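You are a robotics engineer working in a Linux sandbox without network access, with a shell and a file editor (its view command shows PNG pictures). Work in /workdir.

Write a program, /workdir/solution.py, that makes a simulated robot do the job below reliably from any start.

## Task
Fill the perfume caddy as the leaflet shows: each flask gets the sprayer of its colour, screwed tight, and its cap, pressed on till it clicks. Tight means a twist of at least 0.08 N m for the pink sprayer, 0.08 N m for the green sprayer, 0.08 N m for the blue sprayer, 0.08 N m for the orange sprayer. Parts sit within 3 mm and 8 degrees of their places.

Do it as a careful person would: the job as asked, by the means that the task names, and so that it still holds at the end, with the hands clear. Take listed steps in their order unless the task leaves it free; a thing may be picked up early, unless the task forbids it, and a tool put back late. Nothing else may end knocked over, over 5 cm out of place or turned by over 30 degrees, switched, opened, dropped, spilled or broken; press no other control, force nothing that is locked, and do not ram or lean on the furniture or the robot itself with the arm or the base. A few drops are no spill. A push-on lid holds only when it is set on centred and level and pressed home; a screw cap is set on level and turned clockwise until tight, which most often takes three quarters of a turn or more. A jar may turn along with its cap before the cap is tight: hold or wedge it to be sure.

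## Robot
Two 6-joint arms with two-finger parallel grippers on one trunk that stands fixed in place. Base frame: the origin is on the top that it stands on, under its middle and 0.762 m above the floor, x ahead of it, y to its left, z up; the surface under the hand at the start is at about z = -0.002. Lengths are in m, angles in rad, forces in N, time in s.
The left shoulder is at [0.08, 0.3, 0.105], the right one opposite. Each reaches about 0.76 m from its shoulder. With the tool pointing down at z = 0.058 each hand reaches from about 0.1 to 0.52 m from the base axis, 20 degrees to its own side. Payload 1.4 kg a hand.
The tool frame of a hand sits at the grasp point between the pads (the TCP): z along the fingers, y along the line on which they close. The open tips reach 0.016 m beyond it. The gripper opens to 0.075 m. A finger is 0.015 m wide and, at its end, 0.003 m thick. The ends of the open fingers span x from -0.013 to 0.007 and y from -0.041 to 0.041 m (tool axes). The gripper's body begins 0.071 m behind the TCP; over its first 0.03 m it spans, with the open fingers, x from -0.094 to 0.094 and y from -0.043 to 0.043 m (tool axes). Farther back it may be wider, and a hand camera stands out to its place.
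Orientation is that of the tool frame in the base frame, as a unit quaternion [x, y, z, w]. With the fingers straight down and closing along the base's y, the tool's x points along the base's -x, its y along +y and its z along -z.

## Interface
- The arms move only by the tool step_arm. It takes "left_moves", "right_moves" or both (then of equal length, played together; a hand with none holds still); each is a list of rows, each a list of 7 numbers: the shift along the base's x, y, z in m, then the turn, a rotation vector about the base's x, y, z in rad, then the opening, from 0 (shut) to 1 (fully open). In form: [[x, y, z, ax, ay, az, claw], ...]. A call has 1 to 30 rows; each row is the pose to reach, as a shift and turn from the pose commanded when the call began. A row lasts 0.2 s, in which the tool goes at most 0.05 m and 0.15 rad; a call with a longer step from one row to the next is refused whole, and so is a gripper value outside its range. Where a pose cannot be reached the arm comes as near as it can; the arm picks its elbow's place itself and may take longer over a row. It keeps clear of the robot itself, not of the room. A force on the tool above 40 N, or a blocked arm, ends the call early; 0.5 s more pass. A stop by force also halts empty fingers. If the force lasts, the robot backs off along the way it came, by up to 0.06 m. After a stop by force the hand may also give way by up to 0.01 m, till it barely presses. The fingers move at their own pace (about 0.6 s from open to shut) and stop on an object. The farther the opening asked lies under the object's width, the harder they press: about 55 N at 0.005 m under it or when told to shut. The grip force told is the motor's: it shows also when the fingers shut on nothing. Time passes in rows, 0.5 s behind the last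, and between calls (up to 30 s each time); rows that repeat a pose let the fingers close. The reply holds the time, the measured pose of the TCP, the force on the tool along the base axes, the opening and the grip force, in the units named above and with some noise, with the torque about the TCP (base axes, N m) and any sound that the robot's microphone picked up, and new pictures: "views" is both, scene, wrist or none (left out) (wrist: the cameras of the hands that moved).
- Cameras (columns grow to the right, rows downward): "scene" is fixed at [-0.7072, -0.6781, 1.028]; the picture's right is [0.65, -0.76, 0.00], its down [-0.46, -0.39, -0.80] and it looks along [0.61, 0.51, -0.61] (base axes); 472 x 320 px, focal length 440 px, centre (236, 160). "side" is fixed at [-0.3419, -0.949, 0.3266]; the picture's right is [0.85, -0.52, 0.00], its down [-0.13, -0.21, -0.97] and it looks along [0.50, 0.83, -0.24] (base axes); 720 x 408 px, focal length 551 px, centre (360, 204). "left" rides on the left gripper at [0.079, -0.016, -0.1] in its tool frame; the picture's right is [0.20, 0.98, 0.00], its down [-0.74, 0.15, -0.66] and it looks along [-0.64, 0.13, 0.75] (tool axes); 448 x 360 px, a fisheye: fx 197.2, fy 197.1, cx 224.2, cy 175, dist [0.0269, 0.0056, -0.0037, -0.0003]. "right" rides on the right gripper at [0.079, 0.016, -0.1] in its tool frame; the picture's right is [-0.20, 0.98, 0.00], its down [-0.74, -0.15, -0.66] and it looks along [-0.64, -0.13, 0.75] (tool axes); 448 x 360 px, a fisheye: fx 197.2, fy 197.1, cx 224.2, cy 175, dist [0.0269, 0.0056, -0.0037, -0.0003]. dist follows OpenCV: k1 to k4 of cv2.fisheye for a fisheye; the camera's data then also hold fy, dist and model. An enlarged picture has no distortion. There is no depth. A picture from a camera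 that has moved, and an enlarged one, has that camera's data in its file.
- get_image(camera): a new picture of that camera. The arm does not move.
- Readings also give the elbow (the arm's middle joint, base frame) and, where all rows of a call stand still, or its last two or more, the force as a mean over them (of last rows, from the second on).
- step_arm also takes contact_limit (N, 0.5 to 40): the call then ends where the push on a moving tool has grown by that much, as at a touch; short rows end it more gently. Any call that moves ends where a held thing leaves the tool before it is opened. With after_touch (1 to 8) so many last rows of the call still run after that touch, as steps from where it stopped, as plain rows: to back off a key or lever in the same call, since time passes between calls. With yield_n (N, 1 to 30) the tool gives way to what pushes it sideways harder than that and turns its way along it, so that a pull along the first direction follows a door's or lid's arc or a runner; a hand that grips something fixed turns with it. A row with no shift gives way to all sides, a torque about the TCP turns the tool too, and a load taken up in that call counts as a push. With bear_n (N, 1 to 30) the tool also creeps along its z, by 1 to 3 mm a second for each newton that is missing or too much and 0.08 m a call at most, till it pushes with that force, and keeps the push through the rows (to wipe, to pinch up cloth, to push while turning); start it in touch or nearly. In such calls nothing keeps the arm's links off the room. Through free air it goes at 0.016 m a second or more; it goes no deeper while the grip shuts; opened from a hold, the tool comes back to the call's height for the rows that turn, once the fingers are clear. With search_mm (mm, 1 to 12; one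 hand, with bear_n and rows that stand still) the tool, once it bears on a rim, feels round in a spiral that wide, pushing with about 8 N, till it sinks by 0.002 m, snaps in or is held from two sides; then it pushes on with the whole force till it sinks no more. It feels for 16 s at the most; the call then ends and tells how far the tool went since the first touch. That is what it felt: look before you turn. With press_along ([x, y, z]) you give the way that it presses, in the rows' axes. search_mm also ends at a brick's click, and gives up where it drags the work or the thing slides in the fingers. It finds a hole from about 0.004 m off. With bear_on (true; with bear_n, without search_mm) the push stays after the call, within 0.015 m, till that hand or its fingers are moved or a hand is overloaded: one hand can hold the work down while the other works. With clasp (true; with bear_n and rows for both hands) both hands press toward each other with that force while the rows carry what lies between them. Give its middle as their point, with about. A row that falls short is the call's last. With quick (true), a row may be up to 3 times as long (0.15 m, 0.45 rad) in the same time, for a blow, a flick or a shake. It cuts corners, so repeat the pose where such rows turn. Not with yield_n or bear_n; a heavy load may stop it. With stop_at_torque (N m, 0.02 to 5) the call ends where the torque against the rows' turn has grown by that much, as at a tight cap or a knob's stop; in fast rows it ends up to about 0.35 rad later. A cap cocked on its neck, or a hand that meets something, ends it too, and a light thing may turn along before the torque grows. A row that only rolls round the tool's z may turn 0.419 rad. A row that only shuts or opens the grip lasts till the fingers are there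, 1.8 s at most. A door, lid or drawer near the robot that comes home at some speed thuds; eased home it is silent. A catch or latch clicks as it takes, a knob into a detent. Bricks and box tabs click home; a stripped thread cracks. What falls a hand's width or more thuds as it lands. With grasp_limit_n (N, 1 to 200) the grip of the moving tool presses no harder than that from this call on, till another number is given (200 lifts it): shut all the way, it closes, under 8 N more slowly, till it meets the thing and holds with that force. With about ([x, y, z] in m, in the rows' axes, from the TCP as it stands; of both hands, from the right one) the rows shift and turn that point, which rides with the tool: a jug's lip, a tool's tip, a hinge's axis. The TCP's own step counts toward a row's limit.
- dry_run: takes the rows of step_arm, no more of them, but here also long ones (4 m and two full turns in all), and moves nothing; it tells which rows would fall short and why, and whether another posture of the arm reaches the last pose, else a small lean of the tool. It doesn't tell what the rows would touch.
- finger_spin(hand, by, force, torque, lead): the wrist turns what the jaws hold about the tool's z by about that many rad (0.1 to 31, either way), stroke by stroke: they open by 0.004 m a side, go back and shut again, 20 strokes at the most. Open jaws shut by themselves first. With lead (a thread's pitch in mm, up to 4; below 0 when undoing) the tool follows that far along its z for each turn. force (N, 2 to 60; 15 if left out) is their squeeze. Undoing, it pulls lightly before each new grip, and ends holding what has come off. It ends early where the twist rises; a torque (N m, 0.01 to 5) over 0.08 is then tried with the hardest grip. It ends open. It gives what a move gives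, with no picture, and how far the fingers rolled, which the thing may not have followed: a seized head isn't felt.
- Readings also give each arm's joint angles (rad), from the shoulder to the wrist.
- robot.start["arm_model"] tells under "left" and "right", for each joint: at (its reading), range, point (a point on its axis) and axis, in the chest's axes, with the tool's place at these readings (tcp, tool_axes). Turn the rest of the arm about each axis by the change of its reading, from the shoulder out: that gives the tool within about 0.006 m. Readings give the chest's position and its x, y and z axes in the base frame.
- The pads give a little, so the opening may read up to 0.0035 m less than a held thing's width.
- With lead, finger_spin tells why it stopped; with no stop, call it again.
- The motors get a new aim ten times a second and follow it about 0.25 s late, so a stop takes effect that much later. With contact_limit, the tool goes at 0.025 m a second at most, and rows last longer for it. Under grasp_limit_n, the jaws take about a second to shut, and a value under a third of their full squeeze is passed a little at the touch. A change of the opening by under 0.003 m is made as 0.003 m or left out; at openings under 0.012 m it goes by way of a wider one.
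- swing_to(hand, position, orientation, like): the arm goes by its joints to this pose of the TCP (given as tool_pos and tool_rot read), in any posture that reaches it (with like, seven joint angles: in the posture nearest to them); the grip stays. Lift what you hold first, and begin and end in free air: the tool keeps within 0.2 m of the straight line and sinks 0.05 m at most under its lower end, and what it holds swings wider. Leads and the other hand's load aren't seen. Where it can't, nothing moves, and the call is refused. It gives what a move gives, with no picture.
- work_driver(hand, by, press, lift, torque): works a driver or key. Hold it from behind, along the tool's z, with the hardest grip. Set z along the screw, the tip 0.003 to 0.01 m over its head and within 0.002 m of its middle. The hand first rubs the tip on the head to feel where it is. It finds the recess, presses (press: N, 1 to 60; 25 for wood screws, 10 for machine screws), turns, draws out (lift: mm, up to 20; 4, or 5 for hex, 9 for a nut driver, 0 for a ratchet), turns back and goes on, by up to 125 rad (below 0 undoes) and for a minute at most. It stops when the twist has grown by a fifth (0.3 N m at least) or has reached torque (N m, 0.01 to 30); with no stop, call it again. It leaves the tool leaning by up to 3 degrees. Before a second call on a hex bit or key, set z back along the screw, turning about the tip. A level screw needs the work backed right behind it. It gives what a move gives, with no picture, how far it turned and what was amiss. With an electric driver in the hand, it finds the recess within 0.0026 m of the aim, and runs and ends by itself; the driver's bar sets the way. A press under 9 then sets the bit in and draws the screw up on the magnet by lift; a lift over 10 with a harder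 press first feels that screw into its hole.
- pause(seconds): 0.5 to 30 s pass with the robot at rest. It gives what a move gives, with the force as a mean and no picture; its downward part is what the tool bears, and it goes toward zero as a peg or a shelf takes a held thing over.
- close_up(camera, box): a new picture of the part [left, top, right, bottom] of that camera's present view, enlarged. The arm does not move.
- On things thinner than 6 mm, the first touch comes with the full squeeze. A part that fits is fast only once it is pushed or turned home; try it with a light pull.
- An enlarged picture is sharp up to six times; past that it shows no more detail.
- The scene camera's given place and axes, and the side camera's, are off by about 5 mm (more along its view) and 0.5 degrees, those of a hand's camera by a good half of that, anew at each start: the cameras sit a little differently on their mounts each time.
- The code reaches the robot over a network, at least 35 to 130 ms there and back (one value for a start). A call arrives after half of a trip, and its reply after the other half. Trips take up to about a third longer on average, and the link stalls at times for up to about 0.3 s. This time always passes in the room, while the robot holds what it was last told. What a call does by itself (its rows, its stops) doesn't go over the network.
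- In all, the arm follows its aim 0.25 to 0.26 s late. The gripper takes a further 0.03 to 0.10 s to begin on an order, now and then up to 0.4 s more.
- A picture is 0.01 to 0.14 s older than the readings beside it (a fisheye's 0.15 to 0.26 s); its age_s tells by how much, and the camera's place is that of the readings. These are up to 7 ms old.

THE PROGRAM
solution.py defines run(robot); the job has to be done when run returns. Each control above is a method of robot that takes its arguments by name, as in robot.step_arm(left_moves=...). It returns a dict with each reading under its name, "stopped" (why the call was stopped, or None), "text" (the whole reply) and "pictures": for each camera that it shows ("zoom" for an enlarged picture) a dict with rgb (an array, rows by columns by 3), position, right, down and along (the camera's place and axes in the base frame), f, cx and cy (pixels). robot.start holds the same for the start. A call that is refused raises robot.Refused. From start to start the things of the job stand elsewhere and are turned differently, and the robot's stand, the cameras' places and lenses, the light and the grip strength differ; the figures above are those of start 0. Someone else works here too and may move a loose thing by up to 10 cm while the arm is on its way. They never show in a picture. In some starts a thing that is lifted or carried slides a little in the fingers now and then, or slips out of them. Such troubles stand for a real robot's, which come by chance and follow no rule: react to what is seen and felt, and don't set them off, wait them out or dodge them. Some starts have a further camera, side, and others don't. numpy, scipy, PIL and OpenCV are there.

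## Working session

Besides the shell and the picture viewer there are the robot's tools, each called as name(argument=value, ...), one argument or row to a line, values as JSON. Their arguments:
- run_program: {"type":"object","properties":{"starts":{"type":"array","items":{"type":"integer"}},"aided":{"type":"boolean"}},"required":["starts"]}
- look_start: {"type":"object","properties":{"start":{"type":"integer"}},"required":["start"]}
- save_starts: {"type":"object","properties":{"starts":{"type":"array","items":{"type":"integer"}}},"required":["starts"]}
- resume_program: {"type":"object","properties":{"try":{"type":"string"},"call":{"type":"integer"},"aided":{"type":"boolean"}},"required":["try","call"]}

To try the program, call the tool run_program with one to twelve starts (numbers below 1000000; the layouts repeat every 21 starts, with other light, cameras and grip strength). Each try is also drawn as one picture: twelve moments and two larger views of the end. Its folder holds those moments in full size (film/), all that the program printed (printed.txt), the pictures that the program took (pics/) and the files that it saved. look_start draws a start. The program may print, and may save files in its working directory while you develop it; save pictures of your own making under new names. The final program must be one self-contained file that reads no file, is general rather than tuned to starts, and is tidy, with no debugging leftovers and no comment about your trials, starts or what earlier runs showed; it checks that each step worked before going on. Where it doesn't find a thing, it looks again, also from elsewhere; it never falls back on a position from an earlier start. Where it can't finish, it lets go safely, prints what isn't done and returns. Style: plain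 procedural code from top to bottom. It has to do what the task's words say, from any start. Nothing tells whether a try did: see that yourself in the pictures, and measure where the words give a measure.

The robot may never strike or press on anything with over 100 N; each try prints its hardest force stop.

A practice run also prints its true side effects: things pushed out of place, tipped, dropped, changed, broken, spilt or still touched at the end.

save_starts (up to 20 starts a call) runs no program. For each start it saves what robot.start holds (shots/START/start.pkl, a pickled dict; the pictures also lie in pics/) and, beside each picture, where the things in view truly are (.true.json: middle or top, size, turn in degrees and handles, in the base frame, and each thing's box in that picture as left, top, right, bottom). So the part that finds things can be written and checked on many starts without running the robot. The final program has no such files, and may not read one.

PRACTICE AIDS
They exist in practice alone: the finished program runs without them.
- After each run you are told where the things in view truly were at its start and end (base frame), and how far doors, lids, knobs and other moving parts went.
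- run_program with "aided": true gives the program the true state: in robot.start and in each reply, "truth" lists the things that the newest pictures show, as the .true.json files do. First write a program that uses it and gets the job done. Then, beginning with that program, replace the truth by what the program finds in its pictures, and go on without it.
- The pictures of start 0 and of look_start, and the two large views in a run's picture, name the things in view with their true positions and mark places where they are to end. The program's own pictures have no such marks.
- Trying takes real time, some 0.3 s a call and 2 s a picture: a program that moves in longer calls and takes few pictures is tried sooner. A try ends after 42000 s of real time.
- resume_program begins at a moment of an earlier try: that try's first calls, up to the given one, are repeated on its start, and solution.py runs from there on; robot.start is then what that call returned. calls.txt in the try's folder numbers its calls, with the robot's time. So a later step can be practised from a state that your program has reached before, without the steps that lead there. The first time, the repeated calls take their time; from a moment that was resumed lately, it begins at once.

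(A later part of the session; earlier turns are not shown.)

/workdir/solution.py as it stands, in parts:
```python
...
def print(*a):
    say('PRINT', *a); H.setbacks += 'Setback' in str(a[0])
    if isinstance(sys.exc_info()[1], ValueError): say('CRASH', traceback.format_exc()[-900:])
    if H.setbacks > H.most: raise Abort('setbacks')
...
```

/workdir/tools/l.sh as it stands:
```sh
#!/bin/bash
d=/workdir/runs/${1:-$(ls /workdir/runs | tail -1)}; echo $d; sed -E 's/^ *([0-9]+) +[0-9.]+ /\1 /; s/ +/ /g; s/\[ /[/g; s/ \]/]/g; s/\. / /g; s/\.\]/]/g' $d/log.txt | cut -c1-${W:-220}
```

```bash
cd /workdir && tools/l.sh 031_start10 | awk '$1>=770 && $1<=990' | grep -v "look \|path " | grep -v "straight" | cut -c1-190 | head -40; tools/l.sh 031_start10 | awk '$1>=803 && $1<=828' | cut -c1-150
```

```text
770 twist 0.26 0.37 facing 137
787 inspect blue sprayer True 0.53 [2.7 -0.1 44.1] tilt 0.1 head 90 mid [2.7 -0.1 28.1] TRUE@787 [3 -0.2 28.5] tilt 0 yaw -106.0
787 DONE blue sprayer
787 CHECKPOINT orange sprayer
796 inspect orange sprayer True 0.48 [20.5 75.4 -17.6] tilt 90.0 head 2 mid [4.6 75 -17.6] TRUE@796 [4.8 74.9 -17.5] tilt 90 yaw 6.0
796 pick right worth -6 w22 h-2 d5 lean -49 skew -0 slant -3 pitch 41 swivel 0
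801 refine take orange sprayer 0.53 [-0.5 -0.1 0.1][-0 -0 0.3]
803 home_in [0.2 -0 0.6][-0.2 -0.1 -0.5]
805 took orange sprayer w 21.1 grip [3 -0 10] pitch 41.1 side -0.0
816 check_grip w 21.1 grip [3.9 0.1 9.3] pitch 41.0 side 0.0 like 0.47 views 2 mid [62 -1.1 100.9] TRUE@816 [62.1 -0.8 100.5] tilt 0 yaw 173.0
816 refine set_in orange flask 0.51 [0.1 -0 0][0 0 -0]
820 home_in [0.6 -0.9 -1.6][-0 0.2 -0.3]
828 lower False [0.4 2.1 2.8][1.6 0.1 -0.1]
840 check_grip w 21.1 grip [4.1 0.3 8.8] pitch 42.8 side -0.2 like 0.49 views 2 mid [63.2 -0.9 99.9] TRUE@840 [63.1 -0.8 99.5] tilt 1 yaw 172.0
840 refine set_in orange flask 0.44 [0.1 0.1 -0][0 -0 -0]
844 home_in [0.1 -0.4 -0.5][0.2 0.4 0]
852 lower False [1 3.1 3.3][1.9 -0.4 0.2]
864 check_grip w 21.1 grip [4.1 0.1 8.9] pitch 45.6 side 0.1 like 0.51 views 2 mid [61.5 -1.9 100.8] TRUE@864 [62 -1.8 100.5] tilt 3 yaw 173.0
864 refine set_in orange flask 0.45 [0.1 -0 -0][0 0 -0]
868 home_in [0 -0.5 -1.3][0.2 0.7 -0.1]
876 lower False [1.1 3.1 3][1.7 -0.4 -0.3]
889 check_grip w 21.1 grip [4.1 -0.4 9.3] pitch 47.7 side 1.2 like 0.49 views 2 mid [61.3 -1.7 97.7] TRUE@889 [62.1 -0.8 97.5] tilt 3 yaw 170.0
889 refine set_in orange flask 0.45 [0.2 -0.2 -0][0 0 -0]
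893 home_in [-0.1 -0.5 -1.5][0.1 0.8 0]
899 lower True [-0.3 0.4 -0.3][0.3 1 -0.7]
914 inspect orange sprayer True 0.50 [62.5 -0.7 50.3] tilt 0.2 head 165 mid [62.5 -0.7 34.3] TRUE@914 [63.1 -0.8 34.5] tilt 0 yaw 169.0
920 refine screw orange sprayer 0.43 [-0.2 -0.4 0][-0 0 -0]
929 MOVED orange sprayer since 928 [64.2 0.1 34.5] tilt 1 -> TRUE@929 [62.2 0.2 32.5] tilt 0 yaw -67.0
957 !! step_arm stopped in row 10 (right hand): the torque grew by the amount asked; the commanded pose is now the measured one stopped in row 10 (right hand): the torque grew by the amount 
958 twist 0.20 0.27 facing -68
964 !! step_arm stopped in row 3 (right hand): the torque grew by the amount asked; the commanded pose is now the measured one stopped in row 3 (right hand): the torque grew by the amount as
965 twist 0.27 0.35 facing 124
978 inspect orange sprayer True 0.53 [63 -0.1 44.1] tilt 1.1 head 79 mid [63.4 -0.1 28.1] TRUE@978 [63.2 0.2 28.5] tilt 0 yaw -14.0
978 DONE orange sprayer
978 CHECKPOINT pink cap
989 mouth [0 -27.9]
989 inspect pink cap True 0.64 [-407.9 70.9 -14.1] tilt 0.6 head 90 mid [-407.9 70.9 -13.9] TRUE@989 [-406.7 71.4 -14.5] tilt 0 yaw -49.0
989 pick left worth -1 w25 h6 d6 lean -17 skew 0 slant -1 pitch -17 swivel 0
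803 straight r [26.2 75.1 -8.4] miss [0.2 -0 -0.2][-0.2 -0.1 -0.5] F [0.4 -0.8 1.2] w 31.7
803 home_in [0.2 -0 0.6][-0.2 -0.1 -0.5]
805 straight r [30.1 74.6 61] miss [-0.9 -1.2 -1.2][-0.1 0.1 -0.3] F [-0.7 0 -2.3] w 21.1
805 took orange sprayer w 21.1 grip [3 -0 10] pitch 41.1 side -0.0
805 path right 2 0.5s
811 look right trim [-0.3 -0.4 0.5][0.1 0.1 0] 0.72/447
811 path left 2 1.4s
816 look left trim [0.1 -0.1 -0.1][-0 -0 0] 0.66/371
816 check_grip w 21.1 grip [3.9 0.1 9.3] pitch 41.0 side 0.0 like 0.47 views 2 mid [62 -1.1 100.9] TRUE@816 [62.1 -0.8 100.5] tilt 0 yaw 173.0
816 refine set_in orange flask 0.51 [0.1 -0 0][0 0 -0]
817 straight r [70.9 -2.7 111.5] miss [0.6 -0.7 2.3][0.1 0.1 0] F [0.6 0.5 2] w 21.1
820 home_in [0.6 -0.9 -1.6][-0 0.2 -0.3]
821 straight r [70.9 -2.7 98.5] miss [0.9 -1 -1.4][0.1 0.7 -0.3] F [-0.3 -1.6 -0.3] w 21.1
822 straight r [70.6 -2.9 89.5] miss [0.4 -1.1 -0.3][0.1 0.6 -0.3] F [-0.4 -0.6 1.3] w 21.1
823 straight r [70.4 -2.9 80.5] miss [0.7 -0.6 0.3][0.1 0.9 -0.2] F [-0.1 -0.7 1.3] w 21.1
824 straight r [70.4 -3.1 71.5] miss [0.3 0.2 0.2][0.1 0.8 -0.1] F [-0.2 0.1 1.1] w 21.1
825 straight r [70.6 -3 62.5] miss [0.3 0.3 -1.2][0.1 1 -0.1] F [-1 -0.5 3] w 21.1
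826 straight r [70.8 -3 53] miss [1.7 1.2 5][0.6 0.5 -0] F [-0.3 -0.1 4.6] w 21.1
828 lower False [0.4 2.1 2.8][1.6 0.1 -0.1]
```

```bash
cd /workdir && cat src/*.py > solution.py && python3 -m pyflakes solution.py; python3 -c "compile(open('solution.py').read(),'s','exec')"; awk 'length>120' solution.py | wc -l; grep -n -i "truth\|trial\|debug\|open(\|pickle\|earlier\|layout" solution.py; grep -n "print(" solution.py; cp -r src bak/src_049; cp solution.py bak/solution_049.py; wc solution.py
```

```text
0
104:    """The best values within the ranges, and their worth, by random trials that narrow down."""
106:    trials = RANDOM.uniform(low, high, (count, len(low)))
108:        best = trials[np.argsort(-worth(*trials.T))[:12]]
110:        trials = np.clip(np.vstack([best, *(best + 2 * changes)]), low, high)
111:    values = worth(*trials.T)
112:    return trials[values.argmax()], values.max()
1748:            print(setback)
2083:    print(f"The {sprayer.name} is tight at {last_twist:.2f} N m.")
2161:        print(f"Setback: {setback}.")
2200:    print("Not done: " + ", ".join(undone) if undone else "The caddy is filled.")
  2200  13171 107521 solution.py
python3.13: No module named pyflakes
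```

```bash
cd /workdir && python3 - <<'E'
import ast, re, builtins
src=open('solution.py').read(); t=ast.parse(src)
top=set()
for n in t.body:
    if isinstance(n,(ast.FunctionDef,ast.ClassDef)): top.add(n.name)
    elif isinstance(n,ast.Assign):
        for x in ast.walk(n):
            if isinstance(x,ast.Name) and isinstance(x.ctx,ast.Store): top.add(x.id)
    elif isinstance(n,(ast.Import,ast.ImportFrom)):
        for a in n.names: top.add((a.asname or a.name).split('.')[0])
loads=[x.id for x in ast.walk(t) if isinstance(x,ast.Name) and isinstance(x.ctx,ast.Load)]
print('unused top', sorted(top-set(loads)))
for f in t.body:
    if isinstance(f,ast.FunctionDef):
        st={x.id for x in ast.walk(f) if isinstance(x,ast.Name) and isinstance(x.ctx,ast.Store)}|{a.arg for x in ast.walk(f) if isinstance(x,ast.arguments) for a in x.args+x.kwonlyargs+[v for v in (x.vararg,x.kwarg) if v]}|{x.name for x in ast.walk(f) if isinstance(x,(ast.FunctionDef,ast.ExceptHandler)) and x.name}
        ld={x.id for x in ast.walk(f) if isinstance(x,ast.Name) and isinstance(x.ctx,ast.Load)}
        und=ld-st-top-set(dir(builtins)); un=st-ld-{'_',f.name}
        if und or un: print(f.name,'undefined',und,'unused',un)
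E
```

```text
unused top ['run']
```

run_program(
  starts=[132,142,137,145,128,149],
)

```text
start 132: the program ran to its end; ended at 1852 s after 1332 calls; force stops 0; side effects: none; picture: runs/049_start132/film.png
truly, at the start (base frame, m): pink scent flask middle [0.377, 0.31, 0.04], turned 24.0 degrees; green scent flask middle [0.32, 0.169, 0.04], turned -123.0 degrees; blue scent flask middle [0.43, -0.375, 0.04], turned -144.0 degrees; orange scent flask middle [0.239, -0.379, 0.04], turned 5.0 degrees; little funnel middle [0.445, -0.308, 0.024], turned 111.0 degrees; dropper middle [0.238, -0.316, 0.032], turned -179.0 degrees; pink sprayer middle [0.317, 0.314, 0.016], turned -81.0 degrees; pink flask cap middle [0.284, 0.24, 0.019], turned 36.0 degrees; green sprayer middle [0.231, 0.165, 0.016], turned 24.0 degrees; green flask cap middle [0.441, 0.307, 0.019], turned 177.0 degrees; blue sprayer middle [0.42, -0.04, 0.049], turned 175.0 degrees; blue flask cap middle [0.288, -0.36, 0.019], turned -171.0 degrees; orange sprayer middle [0.385, -0.066, 0.016], turned -17.0 degrees; orange flask cap middle [0.337, -0.402, 0.019], turned 142.0 degrees; lipstick stand middle [0.557, -0.257, 0.015], turned 90.0 degrees; perfume caddy middle [0.308, -0.151, 0.023], turned -90.0 degrees
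truly, at the end (base frame, m): pink scent flask middle [0.308, -0.035, 0.046], turned -93.0 degrees; green scent flask middle [0.308, -0.094, 0.046], turned 178.0 degrees; blue scent flask middle [0.309, -0.155, 0.046], turned -3.0 degrees; orange scent flask middle [0.309, -0.215, 0.046], turned 87.0 degrees; little funnel middle [0.289, -0.272, 0.052], turned -146.0 degrees; dropper middle [0.334, -0.273, 0.039], turned 110.0 degrees; pink sprayer middle [0.308, -0.035, 0.062], turned -77.0 degrees; pink flask cap middle [0.308, -0.035, 0.1], turned 20.0 degrees; green sprayer middle [0.308, -0.094, 0.062], turned -111.0 degrees; green flask cap middle [0.308, -0.094, 0.1], turned 179.0 degrees; blue sprayer middle [0.309, -0.155, 0.062], turned -95.0 degrees; blue flask cap middle [0.309, -0.155, 0.1], turned -176.0 degrees; orange sprayer middle [0.309, -0.215, 0.062], turned -117.0 degrees; orange flask cap middle [0.309, -0.215, 0.1], turned -149.0 degrees; face wash tube cap middle [0.258, -0.513, 0.032], turned 88.0 degrees; checked cloth middle [0.32, 0.48, 0.003], its own corners [[0.219, 0.367, 0.003], [0.425, 0.371, 0.003], [0.417, 0.585, 0.005], [0.209, 0.578, 0.002]], 98% lying open
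truly, parts that move: upper vanity chest drawer slides from 0 (shut) to 150 (open) mm: 0 at the start, 0 to 0 on the way, 0 at the end
The pink sprayer is tight at 0.35 N m.
The green sprayer is tight at 0.35 N m.
The blue sprayer is tight at 0.30 N m.
The orange sprayer is tight at 0.24 N m.
The caddy is filled.

start 142: the program ran to its end; ended at 1828 s after 1251 calls; force stops 0; side effects: none; picture: runs/049_start142/film.png
truly, at the start (base frame, m): pink scent flask middle [0.291, 0.232, 0.035], turned 75.0 degrees; green scent flask middle [0.228, 0.299, 0.035], turned 30.0 degrees; blue scent flask middle [0.224, -0.426, 0.035], turned -159.0 degrees; orange scent flask middle [0.293, -0.386, 0.035], turned 177.0 degrees; little funnel middle [0.454, -0.237, 0.017], turned -80.0 degrees; dropper middle [0.357, -0.355, 0.027], turned -12.0 degrees; pink sprayer middle [0.233, 0.207, 0.011], turned -130.0 degrees; pink flask cap middle [0.239, 0.164, 0.015], turned -178.0 degrees; green sprayer middle [0.44, 0.305, 0.011], turned -64.0 degrees; green flask cap middle [0.423, 0.175, 0.015], turned -169.0 degrees; blue sprayer middle [0.375, -0.115, 0.011], turned -173.0 degrees; blue flask cap middle [0.412, -0.393, 0.015], turned 62.0 degrees; orange sprayer middle [0.433, -0.128, 0.011], turned -11.0 degrees; orange flask cap middle [0.339, -0.443, 0.015], turned 19.0 degrees; nail polish cap middle [0.506, 0.244, 0.04], turned -93.0 degrees; nail polish cap middle [0.515, 0.324, 0.04], turned -84.0 degrees
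truly, at the end (base frame, m): pink scent flask middle [0.3, -0.043, 0.041], turned -2.0 degrees; green scent flask middle [0.299, -0.103, 0.041], turned -91.0 degrees; blue scent flask middle [0.3, -0.163, 0.041], turned -2.0 degrees; orange scent flask middle [0.3, -0.223, 0.041], turned -91.0 degrees; little funnel middle [0.28, -0.28, 0.047], turned -47.0 degrees; dropper middle [0.325, -0.28, 0.034], turned 8.0 degrees; pink sprayer middle [0.3, -0.043, 0.057], turned -109.0 degrees; pink flask cap middle [0.3, -0.043, 0.095], turned -144.0 degrees; green sprayer middle [0.299, -0.103, 0.057], turned -86.0 degrees; green flask cap middle [0.299, -0.103, 0.095], turned 32.0 degrees; blue sprayer middle [0.3, -0.163, 0.057], turned -105.0 degrees; blue flask cap middle [0.3, -0.163, 0.095], turned 169.0 degrees; orange sprayer middle [0.3, -0.223, 0.057], turned -35.0 degrees; orange flask cap middle [0.3, -0.223, 0.095], turned 95.0 degrees; face wash tube cap middle [0.249, -0.522, 0.027], turned 88.0 degrees; face wash tube middle [0.331, -0.525, 0.011], turned 88.0 degrees
truly, parts that move: upper vanity chest drawer slides from 0 (shut) to 150 (open) mm: 0 at the start, 0 to 0 on the way, 0 at the end
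The pink sprayer is tight at 0.31 N m.
The green sprayer is tight at 0.41 N m.
The blue sprayer is tight at 0.26 N m.
The orange sprayer is tight at 0.33 N m.
The caddy is filled.

start 137: the program ran to its end; ended at 2106 s after 1466 calls; force stops 0; side effects: none; picture: runs/049_start137/film.png
truly, at the start (base frame, m): pink scent flask middle [0.252, 0.288, 0.031], turned -58.0 degrees; green scent flask middle [0.257, 0.149, 0.031], turned 111.0 degrees; blue scent flask middle [0.228, -0.489, 0.031], turned 131.0 degrees; orange scent flask middle [0.17, -0.444, 0.031], turned 132.0 degrees; little funnel middle [0.393, -0.352, 0.015], turned 162.0 degrees; dropper middle [0.211, -0.375, 0.023], turned -137.0 degrees; pink sprayer middle [0.265, 0.233, 0.007], turned 72.0 degrees; pink flask cap middle [0.455, 0.152, 0.01], turned -122.0 degrees; green sprayer middle [0.465, 0.242, 0.001], turned 97.0 degrees; green flask cap middle [0.389, 0.18, 0.01], turned -100.0 degrees; blue sprayer middle [0.368, -0.22, 0.007], turned 31.0 degrees; blue flask cap middle [0.35, -0.422, 0.01], turned -97.0 degrees; orange sprayer middle [0.433, -0.249, 0.001], turned -2.0 degrees; orange flask cap middle [0.271, -0.412, 0.01], turned -84.0 degrees; perfume caddy middle [0.269, -0.204, 0.014], turned -97.0 degrees; nail polish cap middle [0.542, 0.25, 0.036], turned -91.0 degrees
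truly, at the end (base frame, m): pink scent flask middle [0.283, -0.088, 0.037], turned 170.0 degrees; green scent flask middle [0.276, -0.147, 0.037], turned -100.0 degrees; blue scent flask middle [0.269, -0.207, 0.037], turned -100.0 degrees; orange scent flask middle [0.262, -0.267, 0.037], turned -100.0 degrees; little funnel middle [0.234, -0.322, 0.043], turned 169.0 degrees; dropper middle [0.28, -0.326, 0.03], turned -112.0 degrees; pink sprayer middle [0.283, -0.088, 0.053], turned -106.0 degrees; pink flask cap middle [0.283, -0.088, 0.091], turned -150.0 degrees; green sprayer middle [0.276, -0.147, 0.053], turned -121.0 degrees; green flask cap middle [0.276, -0.147, 0.091], turned -91.0 degrees; blue sprayer middle [0.269, -0.207, 0.053], turned -154.0 degrees; blue flask cap middle [0.269, -0.207, 0.091], turned 25.0 degrees; orange sprayer middle [0.262, -0.267, 0.053], turned 18.0 degrees; orange flask cap middle [0.262, -0.267, 0.091], turned 26.0 degrees; face wash tube cap middle [0.174, -0.557, 0.022], turned 81.0 degrees; face wash tube middle [0.255, -0.569, 0.007], turned 81.0 degrees
truly, parts that move: upper vanity chest drawer slides from 0 (shut) to 150 (open) mm: 0 at the start, 0 to 0 on the way, 0 at the end
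Setback: the green flask didn't come up with the hand.
The pink sprayer is tight at 0.20 N m.
The green sprayer is tight at 0.24 N m.
The blue sprayer is tight at 0.22 N m.
The orange sprayer is tight at 0.19 N m.
The caddy is filled.

start 145: the program ran to its end; ended at 2771 s after 2246 calls; force stops 0; side effects: none; picture: runs/049_start145/film.png
truly, at the start (base frame, m): pink scent flask middle [0.224, 0.154, 0.034], turned -117.0 degrees; green scent flask middle [0.28, 0.14, 0.034], turned 132.0 degrees; blue scent flask middle [0.318, -0.44, 0.034], turned -44.0 degrees; orange scent flask middle [0.446, -0.417, 0.008], turned 69.0 degrees; little funnel middle [0.406, -0.185, 0.018], turned 99.0 degrees; dropper middle [0.349, -0.18, 0.026], turned -178.0 degrees; pink sprayer middle [0.456, 0.28, 0.01], turned -28.0 degrees; pink flask cap middle [0.235, 0.298, 0.013], turned -119.0 degrees; green sprayer middle [0.255, 0.221, 0.01], turned 78.0 degrees; green flask cap middle [0.362, 0.3, 0.013], turned 169.0 degrees; blue sprayer middle [0.424, -0.085, 0.01], turned -49.0 degrees; blue flask cap middle [0.393, -0.479, 0.013], turned 46.0 degrees; orange sprayer middle [0.349, -0.118, 0.01], turned -44.0 degrees; orange flask cap middle [0.218, -0.444, 0.013], turned 1.0 degrees; nail polish cap middle [0.526, 0.293, 0.039], turned -88.0 degrees; nail polish cap middle [0.51, 0.214, 0.039], turned -97.0 degrees
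truly, at the end (base frame, m): pink scent flask middle [0.258, -0.054, 0.04], turned 176.0 degrees; green scent flask middle [0.256, -0.114, 0.04], turned 86.0 degrees; blue scent flask middle [0.254, -0.174, 0.04], turned 85.0 degrees; orange scent flask middle [0.446, -0.417, 0.008], turned 69.0 degrees; little funnel middle [0.23, -0.291, 0.046], turned -93.0 degrees; dropper middle [0.276, -0.292, 0.033], turned 3.0 degrees; pink sprayer middle [0.258, -0.054, 0.056], turned 138.0 degrees; pink flask cap middle [0.258, -0.054, 0.094], turned -92.0 degrees; green sprayer middle [0.256, -0.114, 0.056], turned -102.0 degrees; green flask cap middle [0.256, -0.114, 0.094], turned -171.0 degrees; blue sprayer middle [0.254, -0.174, 0.056], turned -154.0 degrees; blue flask cap middle [0.254, -0.174, 0.094], turned 96.0 degrees; orange sprayer middle [0.328, -0.115, 0.01], turned -42.0 degrees; orange flask cap middle [0.211, -0.446, 0.013], turned 3.0 degrees; face wash tube cap middle [0.192, -0.528, 0.025], turned 84.0 degrees; face wash tube middle [0.273, -0.537, 0.01], turned 84.0 degrees
truly, parts that move: upper vanity chest drawer slides from 0 (shut) to 150 (open) mm: 0 at the start, 0 to 0 on the way, 0 at the end; lower vanity chest drawer slides from 0 (shut) to 150 (open) mm: 0 at the start, 0 to 0 on the way, 0 at the end
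Setback: the orange flask is nowhere to be seen.
Setback: the orange flask is nowhere to be seen.
Setback: the orange flask is nowhere to be seen.
Setback: the orange flask is nowhere to be seen.
Setback: the orange flask is nowhere to be seen.
Setback: the orange flask is nowhere to be seen.
Setback: the orange flask is nowhere to be seen.
The pink sprayer is tight at 0.20 N m.
The green sprayer is tight at 0.29 N m.
Setback: the fingers didn't close on the blue sprayer as planned.
The blue sprayer is tight at 0.17 N m.
Not done: orange flask, orange sprayer, orange cap

start 128: the program ran to its end; ended at 1899 s after 1267 calls; force stops 0; side effects: none; picture: runs/049_start128/film.png
truly, at the start (base frame, m): pink scent flask middle [0.32, 0.181, 0.033], turned 176.0 degrees; green scent flask middle [0.262, 0.279, 0.033], turned 62.0 degrees; blue scent flask middle [0.361, -0.452, 0.033], turned 10.0 degrees; orange scent flask middle [0.421, -0.445, 0.033], turned 126.0 degrees; little funnel middle [0.406, -0.212, 0.017], turned 33.0 degrees; dropper middle [0.357, -0.31, 0.025], turned 64.0 degrees; pink sprayer middle [0.379, 0.233, 0.009], turned -171.0 degrees; pink flask cap middle [0.254, 0.184, 0.013], turned -107.0 degrees; green sprayer middle [0.335, 0.13, 0.009], turned 65.0 degrees; green flask cap middle [0.269, 0.128, 0.013], turned -143.0 degrees; blue sprayer middle [0.397, -0.12, 0.041], turned -91.0 degrees; blue flask cap middle [0.232, -0.362, 0.013], turned -33.0 degrees; orange sprayer middle [0.398, -0.045, 0.041], turned -91.0 degrees; orange flask cap middle [0.259, -0.418, 0.013], turned -6.0 degrees; nail polish cap middle [0.504, 0.244, 0.038], turned -94.0 degrees; nail polish cap middle [0.515, 0.324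, 0.038], turned -85.0 degrees
truly, at the end (base frame, m): pink scent flask middle [0.293, -0.039, 0.039], turned 87.0 degrees; green scent flask middle [0.293, -0.099, 0.039], turned -93.0 degrees; blue scent flask middle [0.292, -0.159, 0.039], turned 87.0 degrees; orange scent flask middle [0.291, -0.219, 0.039], turned -93.0 degrees; little funnel middle [0.27, -0.277, 0.045], turned 173.0 degrees; dropper middle [0.315, -0.276, 0.032], turned 95.0 degrees; pink sprayer middle [0.293, -0.039, 0.055], turned -89.0 degrees; pink flask cap middle [0.293, -0.039, 0.093], turned -35.0 degrees; green sprayer middle [0.293, -0.099, 0.055], turned -103.0 degrees; green flask cap middle [0.293, -0.099, 0.093], turned -75.0 degrees; blue sprayer middle [0.292, -0.159, 0.055], turned 33.0 degrees; blue flask cap middle [0.292, -0.159, 0.093], turned 92.0 degrees; orange sprayer middle [0.291, -0.219, 0.055], turned 61.0 degrees; orange flask cap middle [0.291, -0.219, 0.093], turned 106.0 degrees; face wash tube cap middle [0.235, -0.518, 0.025], turned 87.0 degrees; checked cloth middle [0.315, 0.475, -0.004], its own corners [[0.212, 0.363, -0.003], [0.418, 0.364, -0.003], [0.414, 0.577, -0.002], [0.206, 0.574, -0.004]], 98% lying open
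truly, parts that move: upper vanity chest drawer slides from 0 (shut) to 150 (open) mm: 0 at the start, 0 to 0 on the way, 0 at the end
The pink sprayer is tight at 0.29 N m.
The green sprayer is tight at 0.27 N m.
The blue sprayer is tight at 0.23 N m.
The orange sprayer is tight at 0.18 N m.
The caddy is filled.

start 149: the program ran to its end; ended at 1636 s after 1185 calls; force stops 0; side effects: none; picture: runs/049_start149/film.png
truly, at the start (base frame, m): pink scent flask middle [0.32, 0.181, 0.033], turned 176.0 degrees; green scent flask middle [0.262, 0.279, 0.033], turned 62.0 degrees; blue scent flask middle [0.361, -0.452, 0.033], turned 10.0 degrees; orange scent flask middle [0.421, -0.445, 0.033], turned 126.0 degrees; little funnel middle [0.406, -0.212, 0.017], turned 33.0 degrees; dropper middle [0.357, -0.31, 0.026], turned 64.0 degrees; pink sprayer middle [0.379, 0.233, 0.01], turned -171.0 degrees; pink flask cap middle [0.254, 0.184, 0.013], turned -107.0 degrees; green sprayer middle [0.335, 0.13, 0.01], turned 65.0 degrees; green flask cap middle [0.269, 0.128, 0.013], turned -143.0 degrees; blue sprayer middle [0.397, -0.12, 0.041], turned -91.0 degrees; blue flask cap middle [0.232, -0.362, 0.013], turned -33.0 degrees; orange sprayer middle [0.398, -0.045, 0.041], turned -91.0 degrees; orange flask cap middle [0.259, -0.418, 0.013], turned -6.0 degrees; nail polish cap middle [0.504, 0.244, 0.038], turned -94.0 degrees; nail polish cap middle [0.515, 0.324, 0.038], turned -85.0 degrees
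truly, at the end (base frame, m): pink scent flask middle [0.293, -0.04, 0.039], turned 86.0 degrees; green scent flask middle [0.292, -0.1, 0.039], turned -93.0 degrees; blue scent flask middle [0.292, -0.16, 0.039], turned 87.0 degrees; orange scent flask middle [0.291, -0.22, 0.039], turned -94.0 degrees; little funnel middle [0.269, -0.278, 0.045], turned 32.0 degrees; dropper middle [0.316, -0.277, 0.033], turned 122.0 degrees; pink sprayer middle [0.293, -0.04, 0.055], turned -85.0 degrees; pink flask cap middle [0.293, -0.04, 0.093], turned -92.0 degrees; green sprayer middle [0.292, -0.1, 0.055], turned -118.0 degrees; green flask cap middle [0.292, -0.1, 0.093], turned 154.0 degrees; blue sprayer middle [0.292, -0.16, 0.055], turned 31.0 degrees; blue flask cap middle [0.292, -0.16, 0.093], turned 77.0 degrees; orange sprayer middle [0.291, -0.22, 0.055], turned 12.0 degrees; orange flask cap middle [0.291, -0.22, 0.093], turned 20.0 degrees; face wash tube cap middle [0.235, -0.518, 0.025], turned 87.0 degrees; checked cloth middle [0.315, 0.475, -0.004], its own corners [[0.212, 0.363, -0.003], [0.418, 0.364, -0.003], [0.414, 0.577, -0.001], [0.206, 0.574, -0.004]], 98% lying open
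truly, parts that move: upper vanity chest drawer slides from 0 (shut) to 150 (open) mm: 0 at the start, 0 to 0 on the way, 0 at the end
The pink sprayer is tight at 0.24 N m.
The green sprayer is tight at 0.23 N m.
The blue sprayer is tight at 0.31 N m.
The orange sprayer is tight at 0.18 N m.
The caddy is filled.
```

View /workdir/runs/049_start145/film.png

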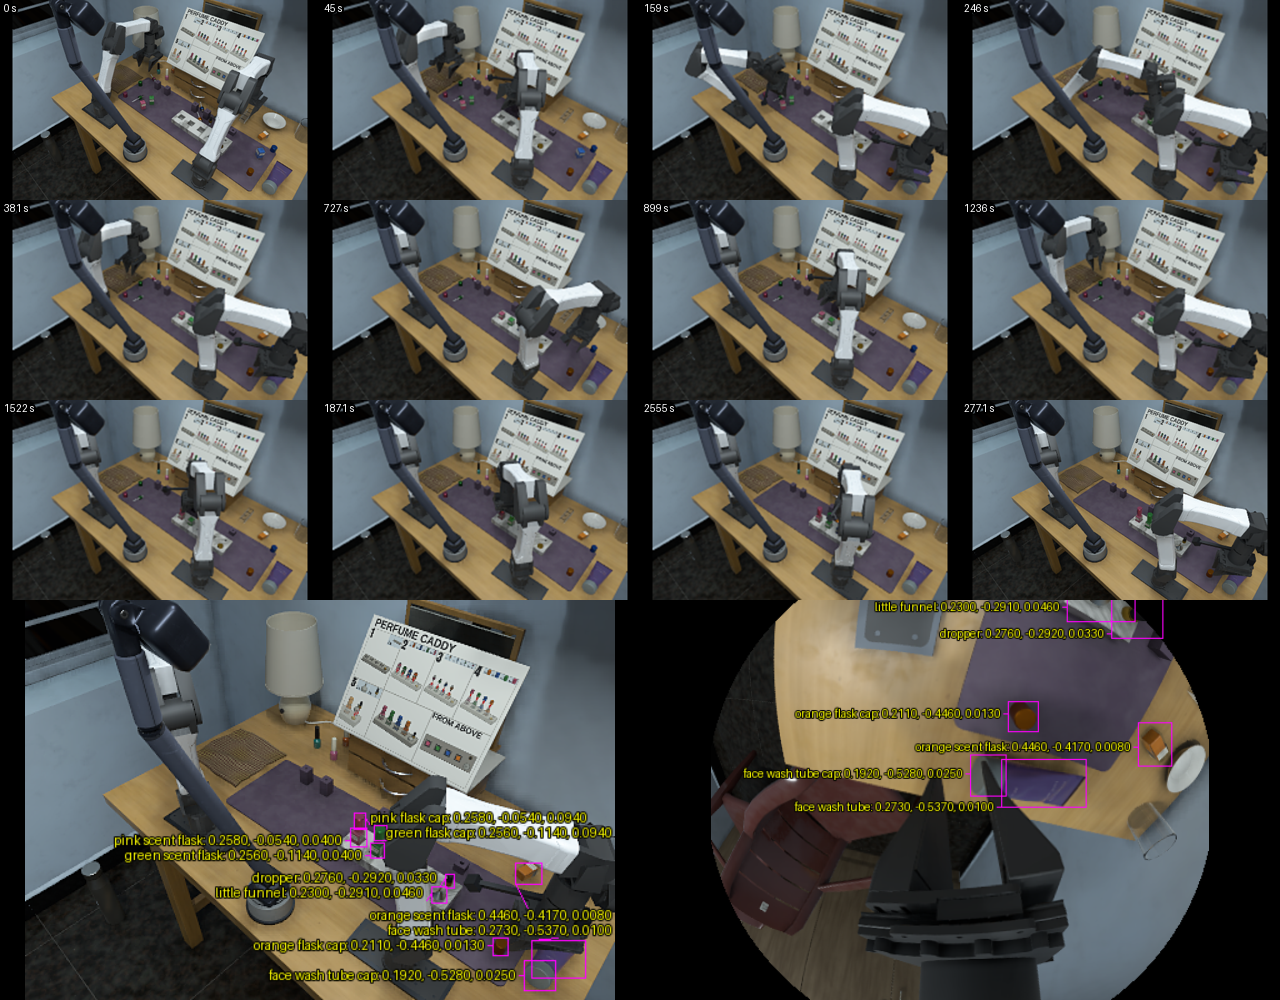

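```bash
cd /workdir && ls runs/049_start145 runs/049_start145/film; ls runs/049_start145/pics | wc -l; ls runs/049_start145/pics | head -8; cat runs/049_start145/printed.txt; grep -n "orange flask" runs/028_start19/log.txt | head; ls runs | grep -E "start(19|40|61|82|103|124)$"; ls shots
```

```text
runs/049_start145:
calls.txt
film
film.png
pics
printed.txt
solution.py

runs/049_start145/film:
00_0s.png
01_45s.png
02_159s.png
03_246s.png
04_381s.png
05_727s.png
06_899s.png
07_1236s.png
08_1522s.png
09_1871s.png
10_2555s.png
11_2771s.png
1914
000_left.json
000_left.png
000_right.json
000_right.png
000_scene.json
000_scene.png
000_side.json
000_side.png
Setback: the orange flask is nowhere to be seen.
Setback: the orange flask is nowhere to be seen.
Setback: the orange flask is nowhere to be seen.
Setback: the orange flask is nowhere to be seen.
Setback: the orange flask is nowhere to be seen.
Setback: the orange flask is nowhere to be seen.
Setback: the orange flask is nowhere to be seen.
The pink sprayer is tight at 0.20 N m.
The green sprayer is tight at 0.29 N m.
Setback: the fingers didn't close on the blue sprayer as planned.
The blue sprayer is tight at 0.17 N m.
Not done: orange flask, orange sprayer, orange cap
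5: 134  107.5   orange flask [231.3 191.  -19.3] tilt 88.0 head 73 mid [231.3 191.  -19.3] TRUE@134 [232.8 191.3 -19.5] tilt 90 yaw 69.0
109: 272  323.6 CHECKPOINT orange flask
113: 281  334.0    inspect orange flask True 0.53 [231.4 190.9 -20.1] tilt 89.3 head 72 mid [231.4 190.9 -20.1] TRUE@281 [232.8 191.3 -19.5] tilt 90 yaw 69.0
116: 286  340.3    refine take orange flask 0.45 [ 0.1 -0.2  0. ][ 0.  -0.   0.1]
121: 291  348.2   took orange flask w 28.0 grip [6.9 0.  4.9] pitch -111.3 side -0.0
130: 307  368.5    inspect orange flask True 0.50 [279.5  35.8 -13.5] tilt 89.8 head 144 mid [279.5  35.8 -13.5] TRUE@307 [280.2  35.3 -13.5] tilt 90 yaw 140.0
133: 312  375.3    refine take orange flask 0.50 [-0.2  0.2  0. ][-0.  -0.   0.1]
138: 317  382.6   took orange flask w 28.0 grip [10.6  0.  17. ] pitch -57.3 side -0.0
185: 388  479.9    inspect orange flask True 0.45 [62.7  0.4 11.4] tilt 0.4 head 89 mid [62.7  0.4 11.4] TRUE@388 [63.1  0.6 12.5] tilt 0 yaw 85.0
186: 388  479.9 DONE orange flask
008_start19
028_start19
029_start19
030_start19
032_start19
036_start61
0
1
10
11
12
13
14
15
16
18
19
2
3
4
5
6
7
8
9
```

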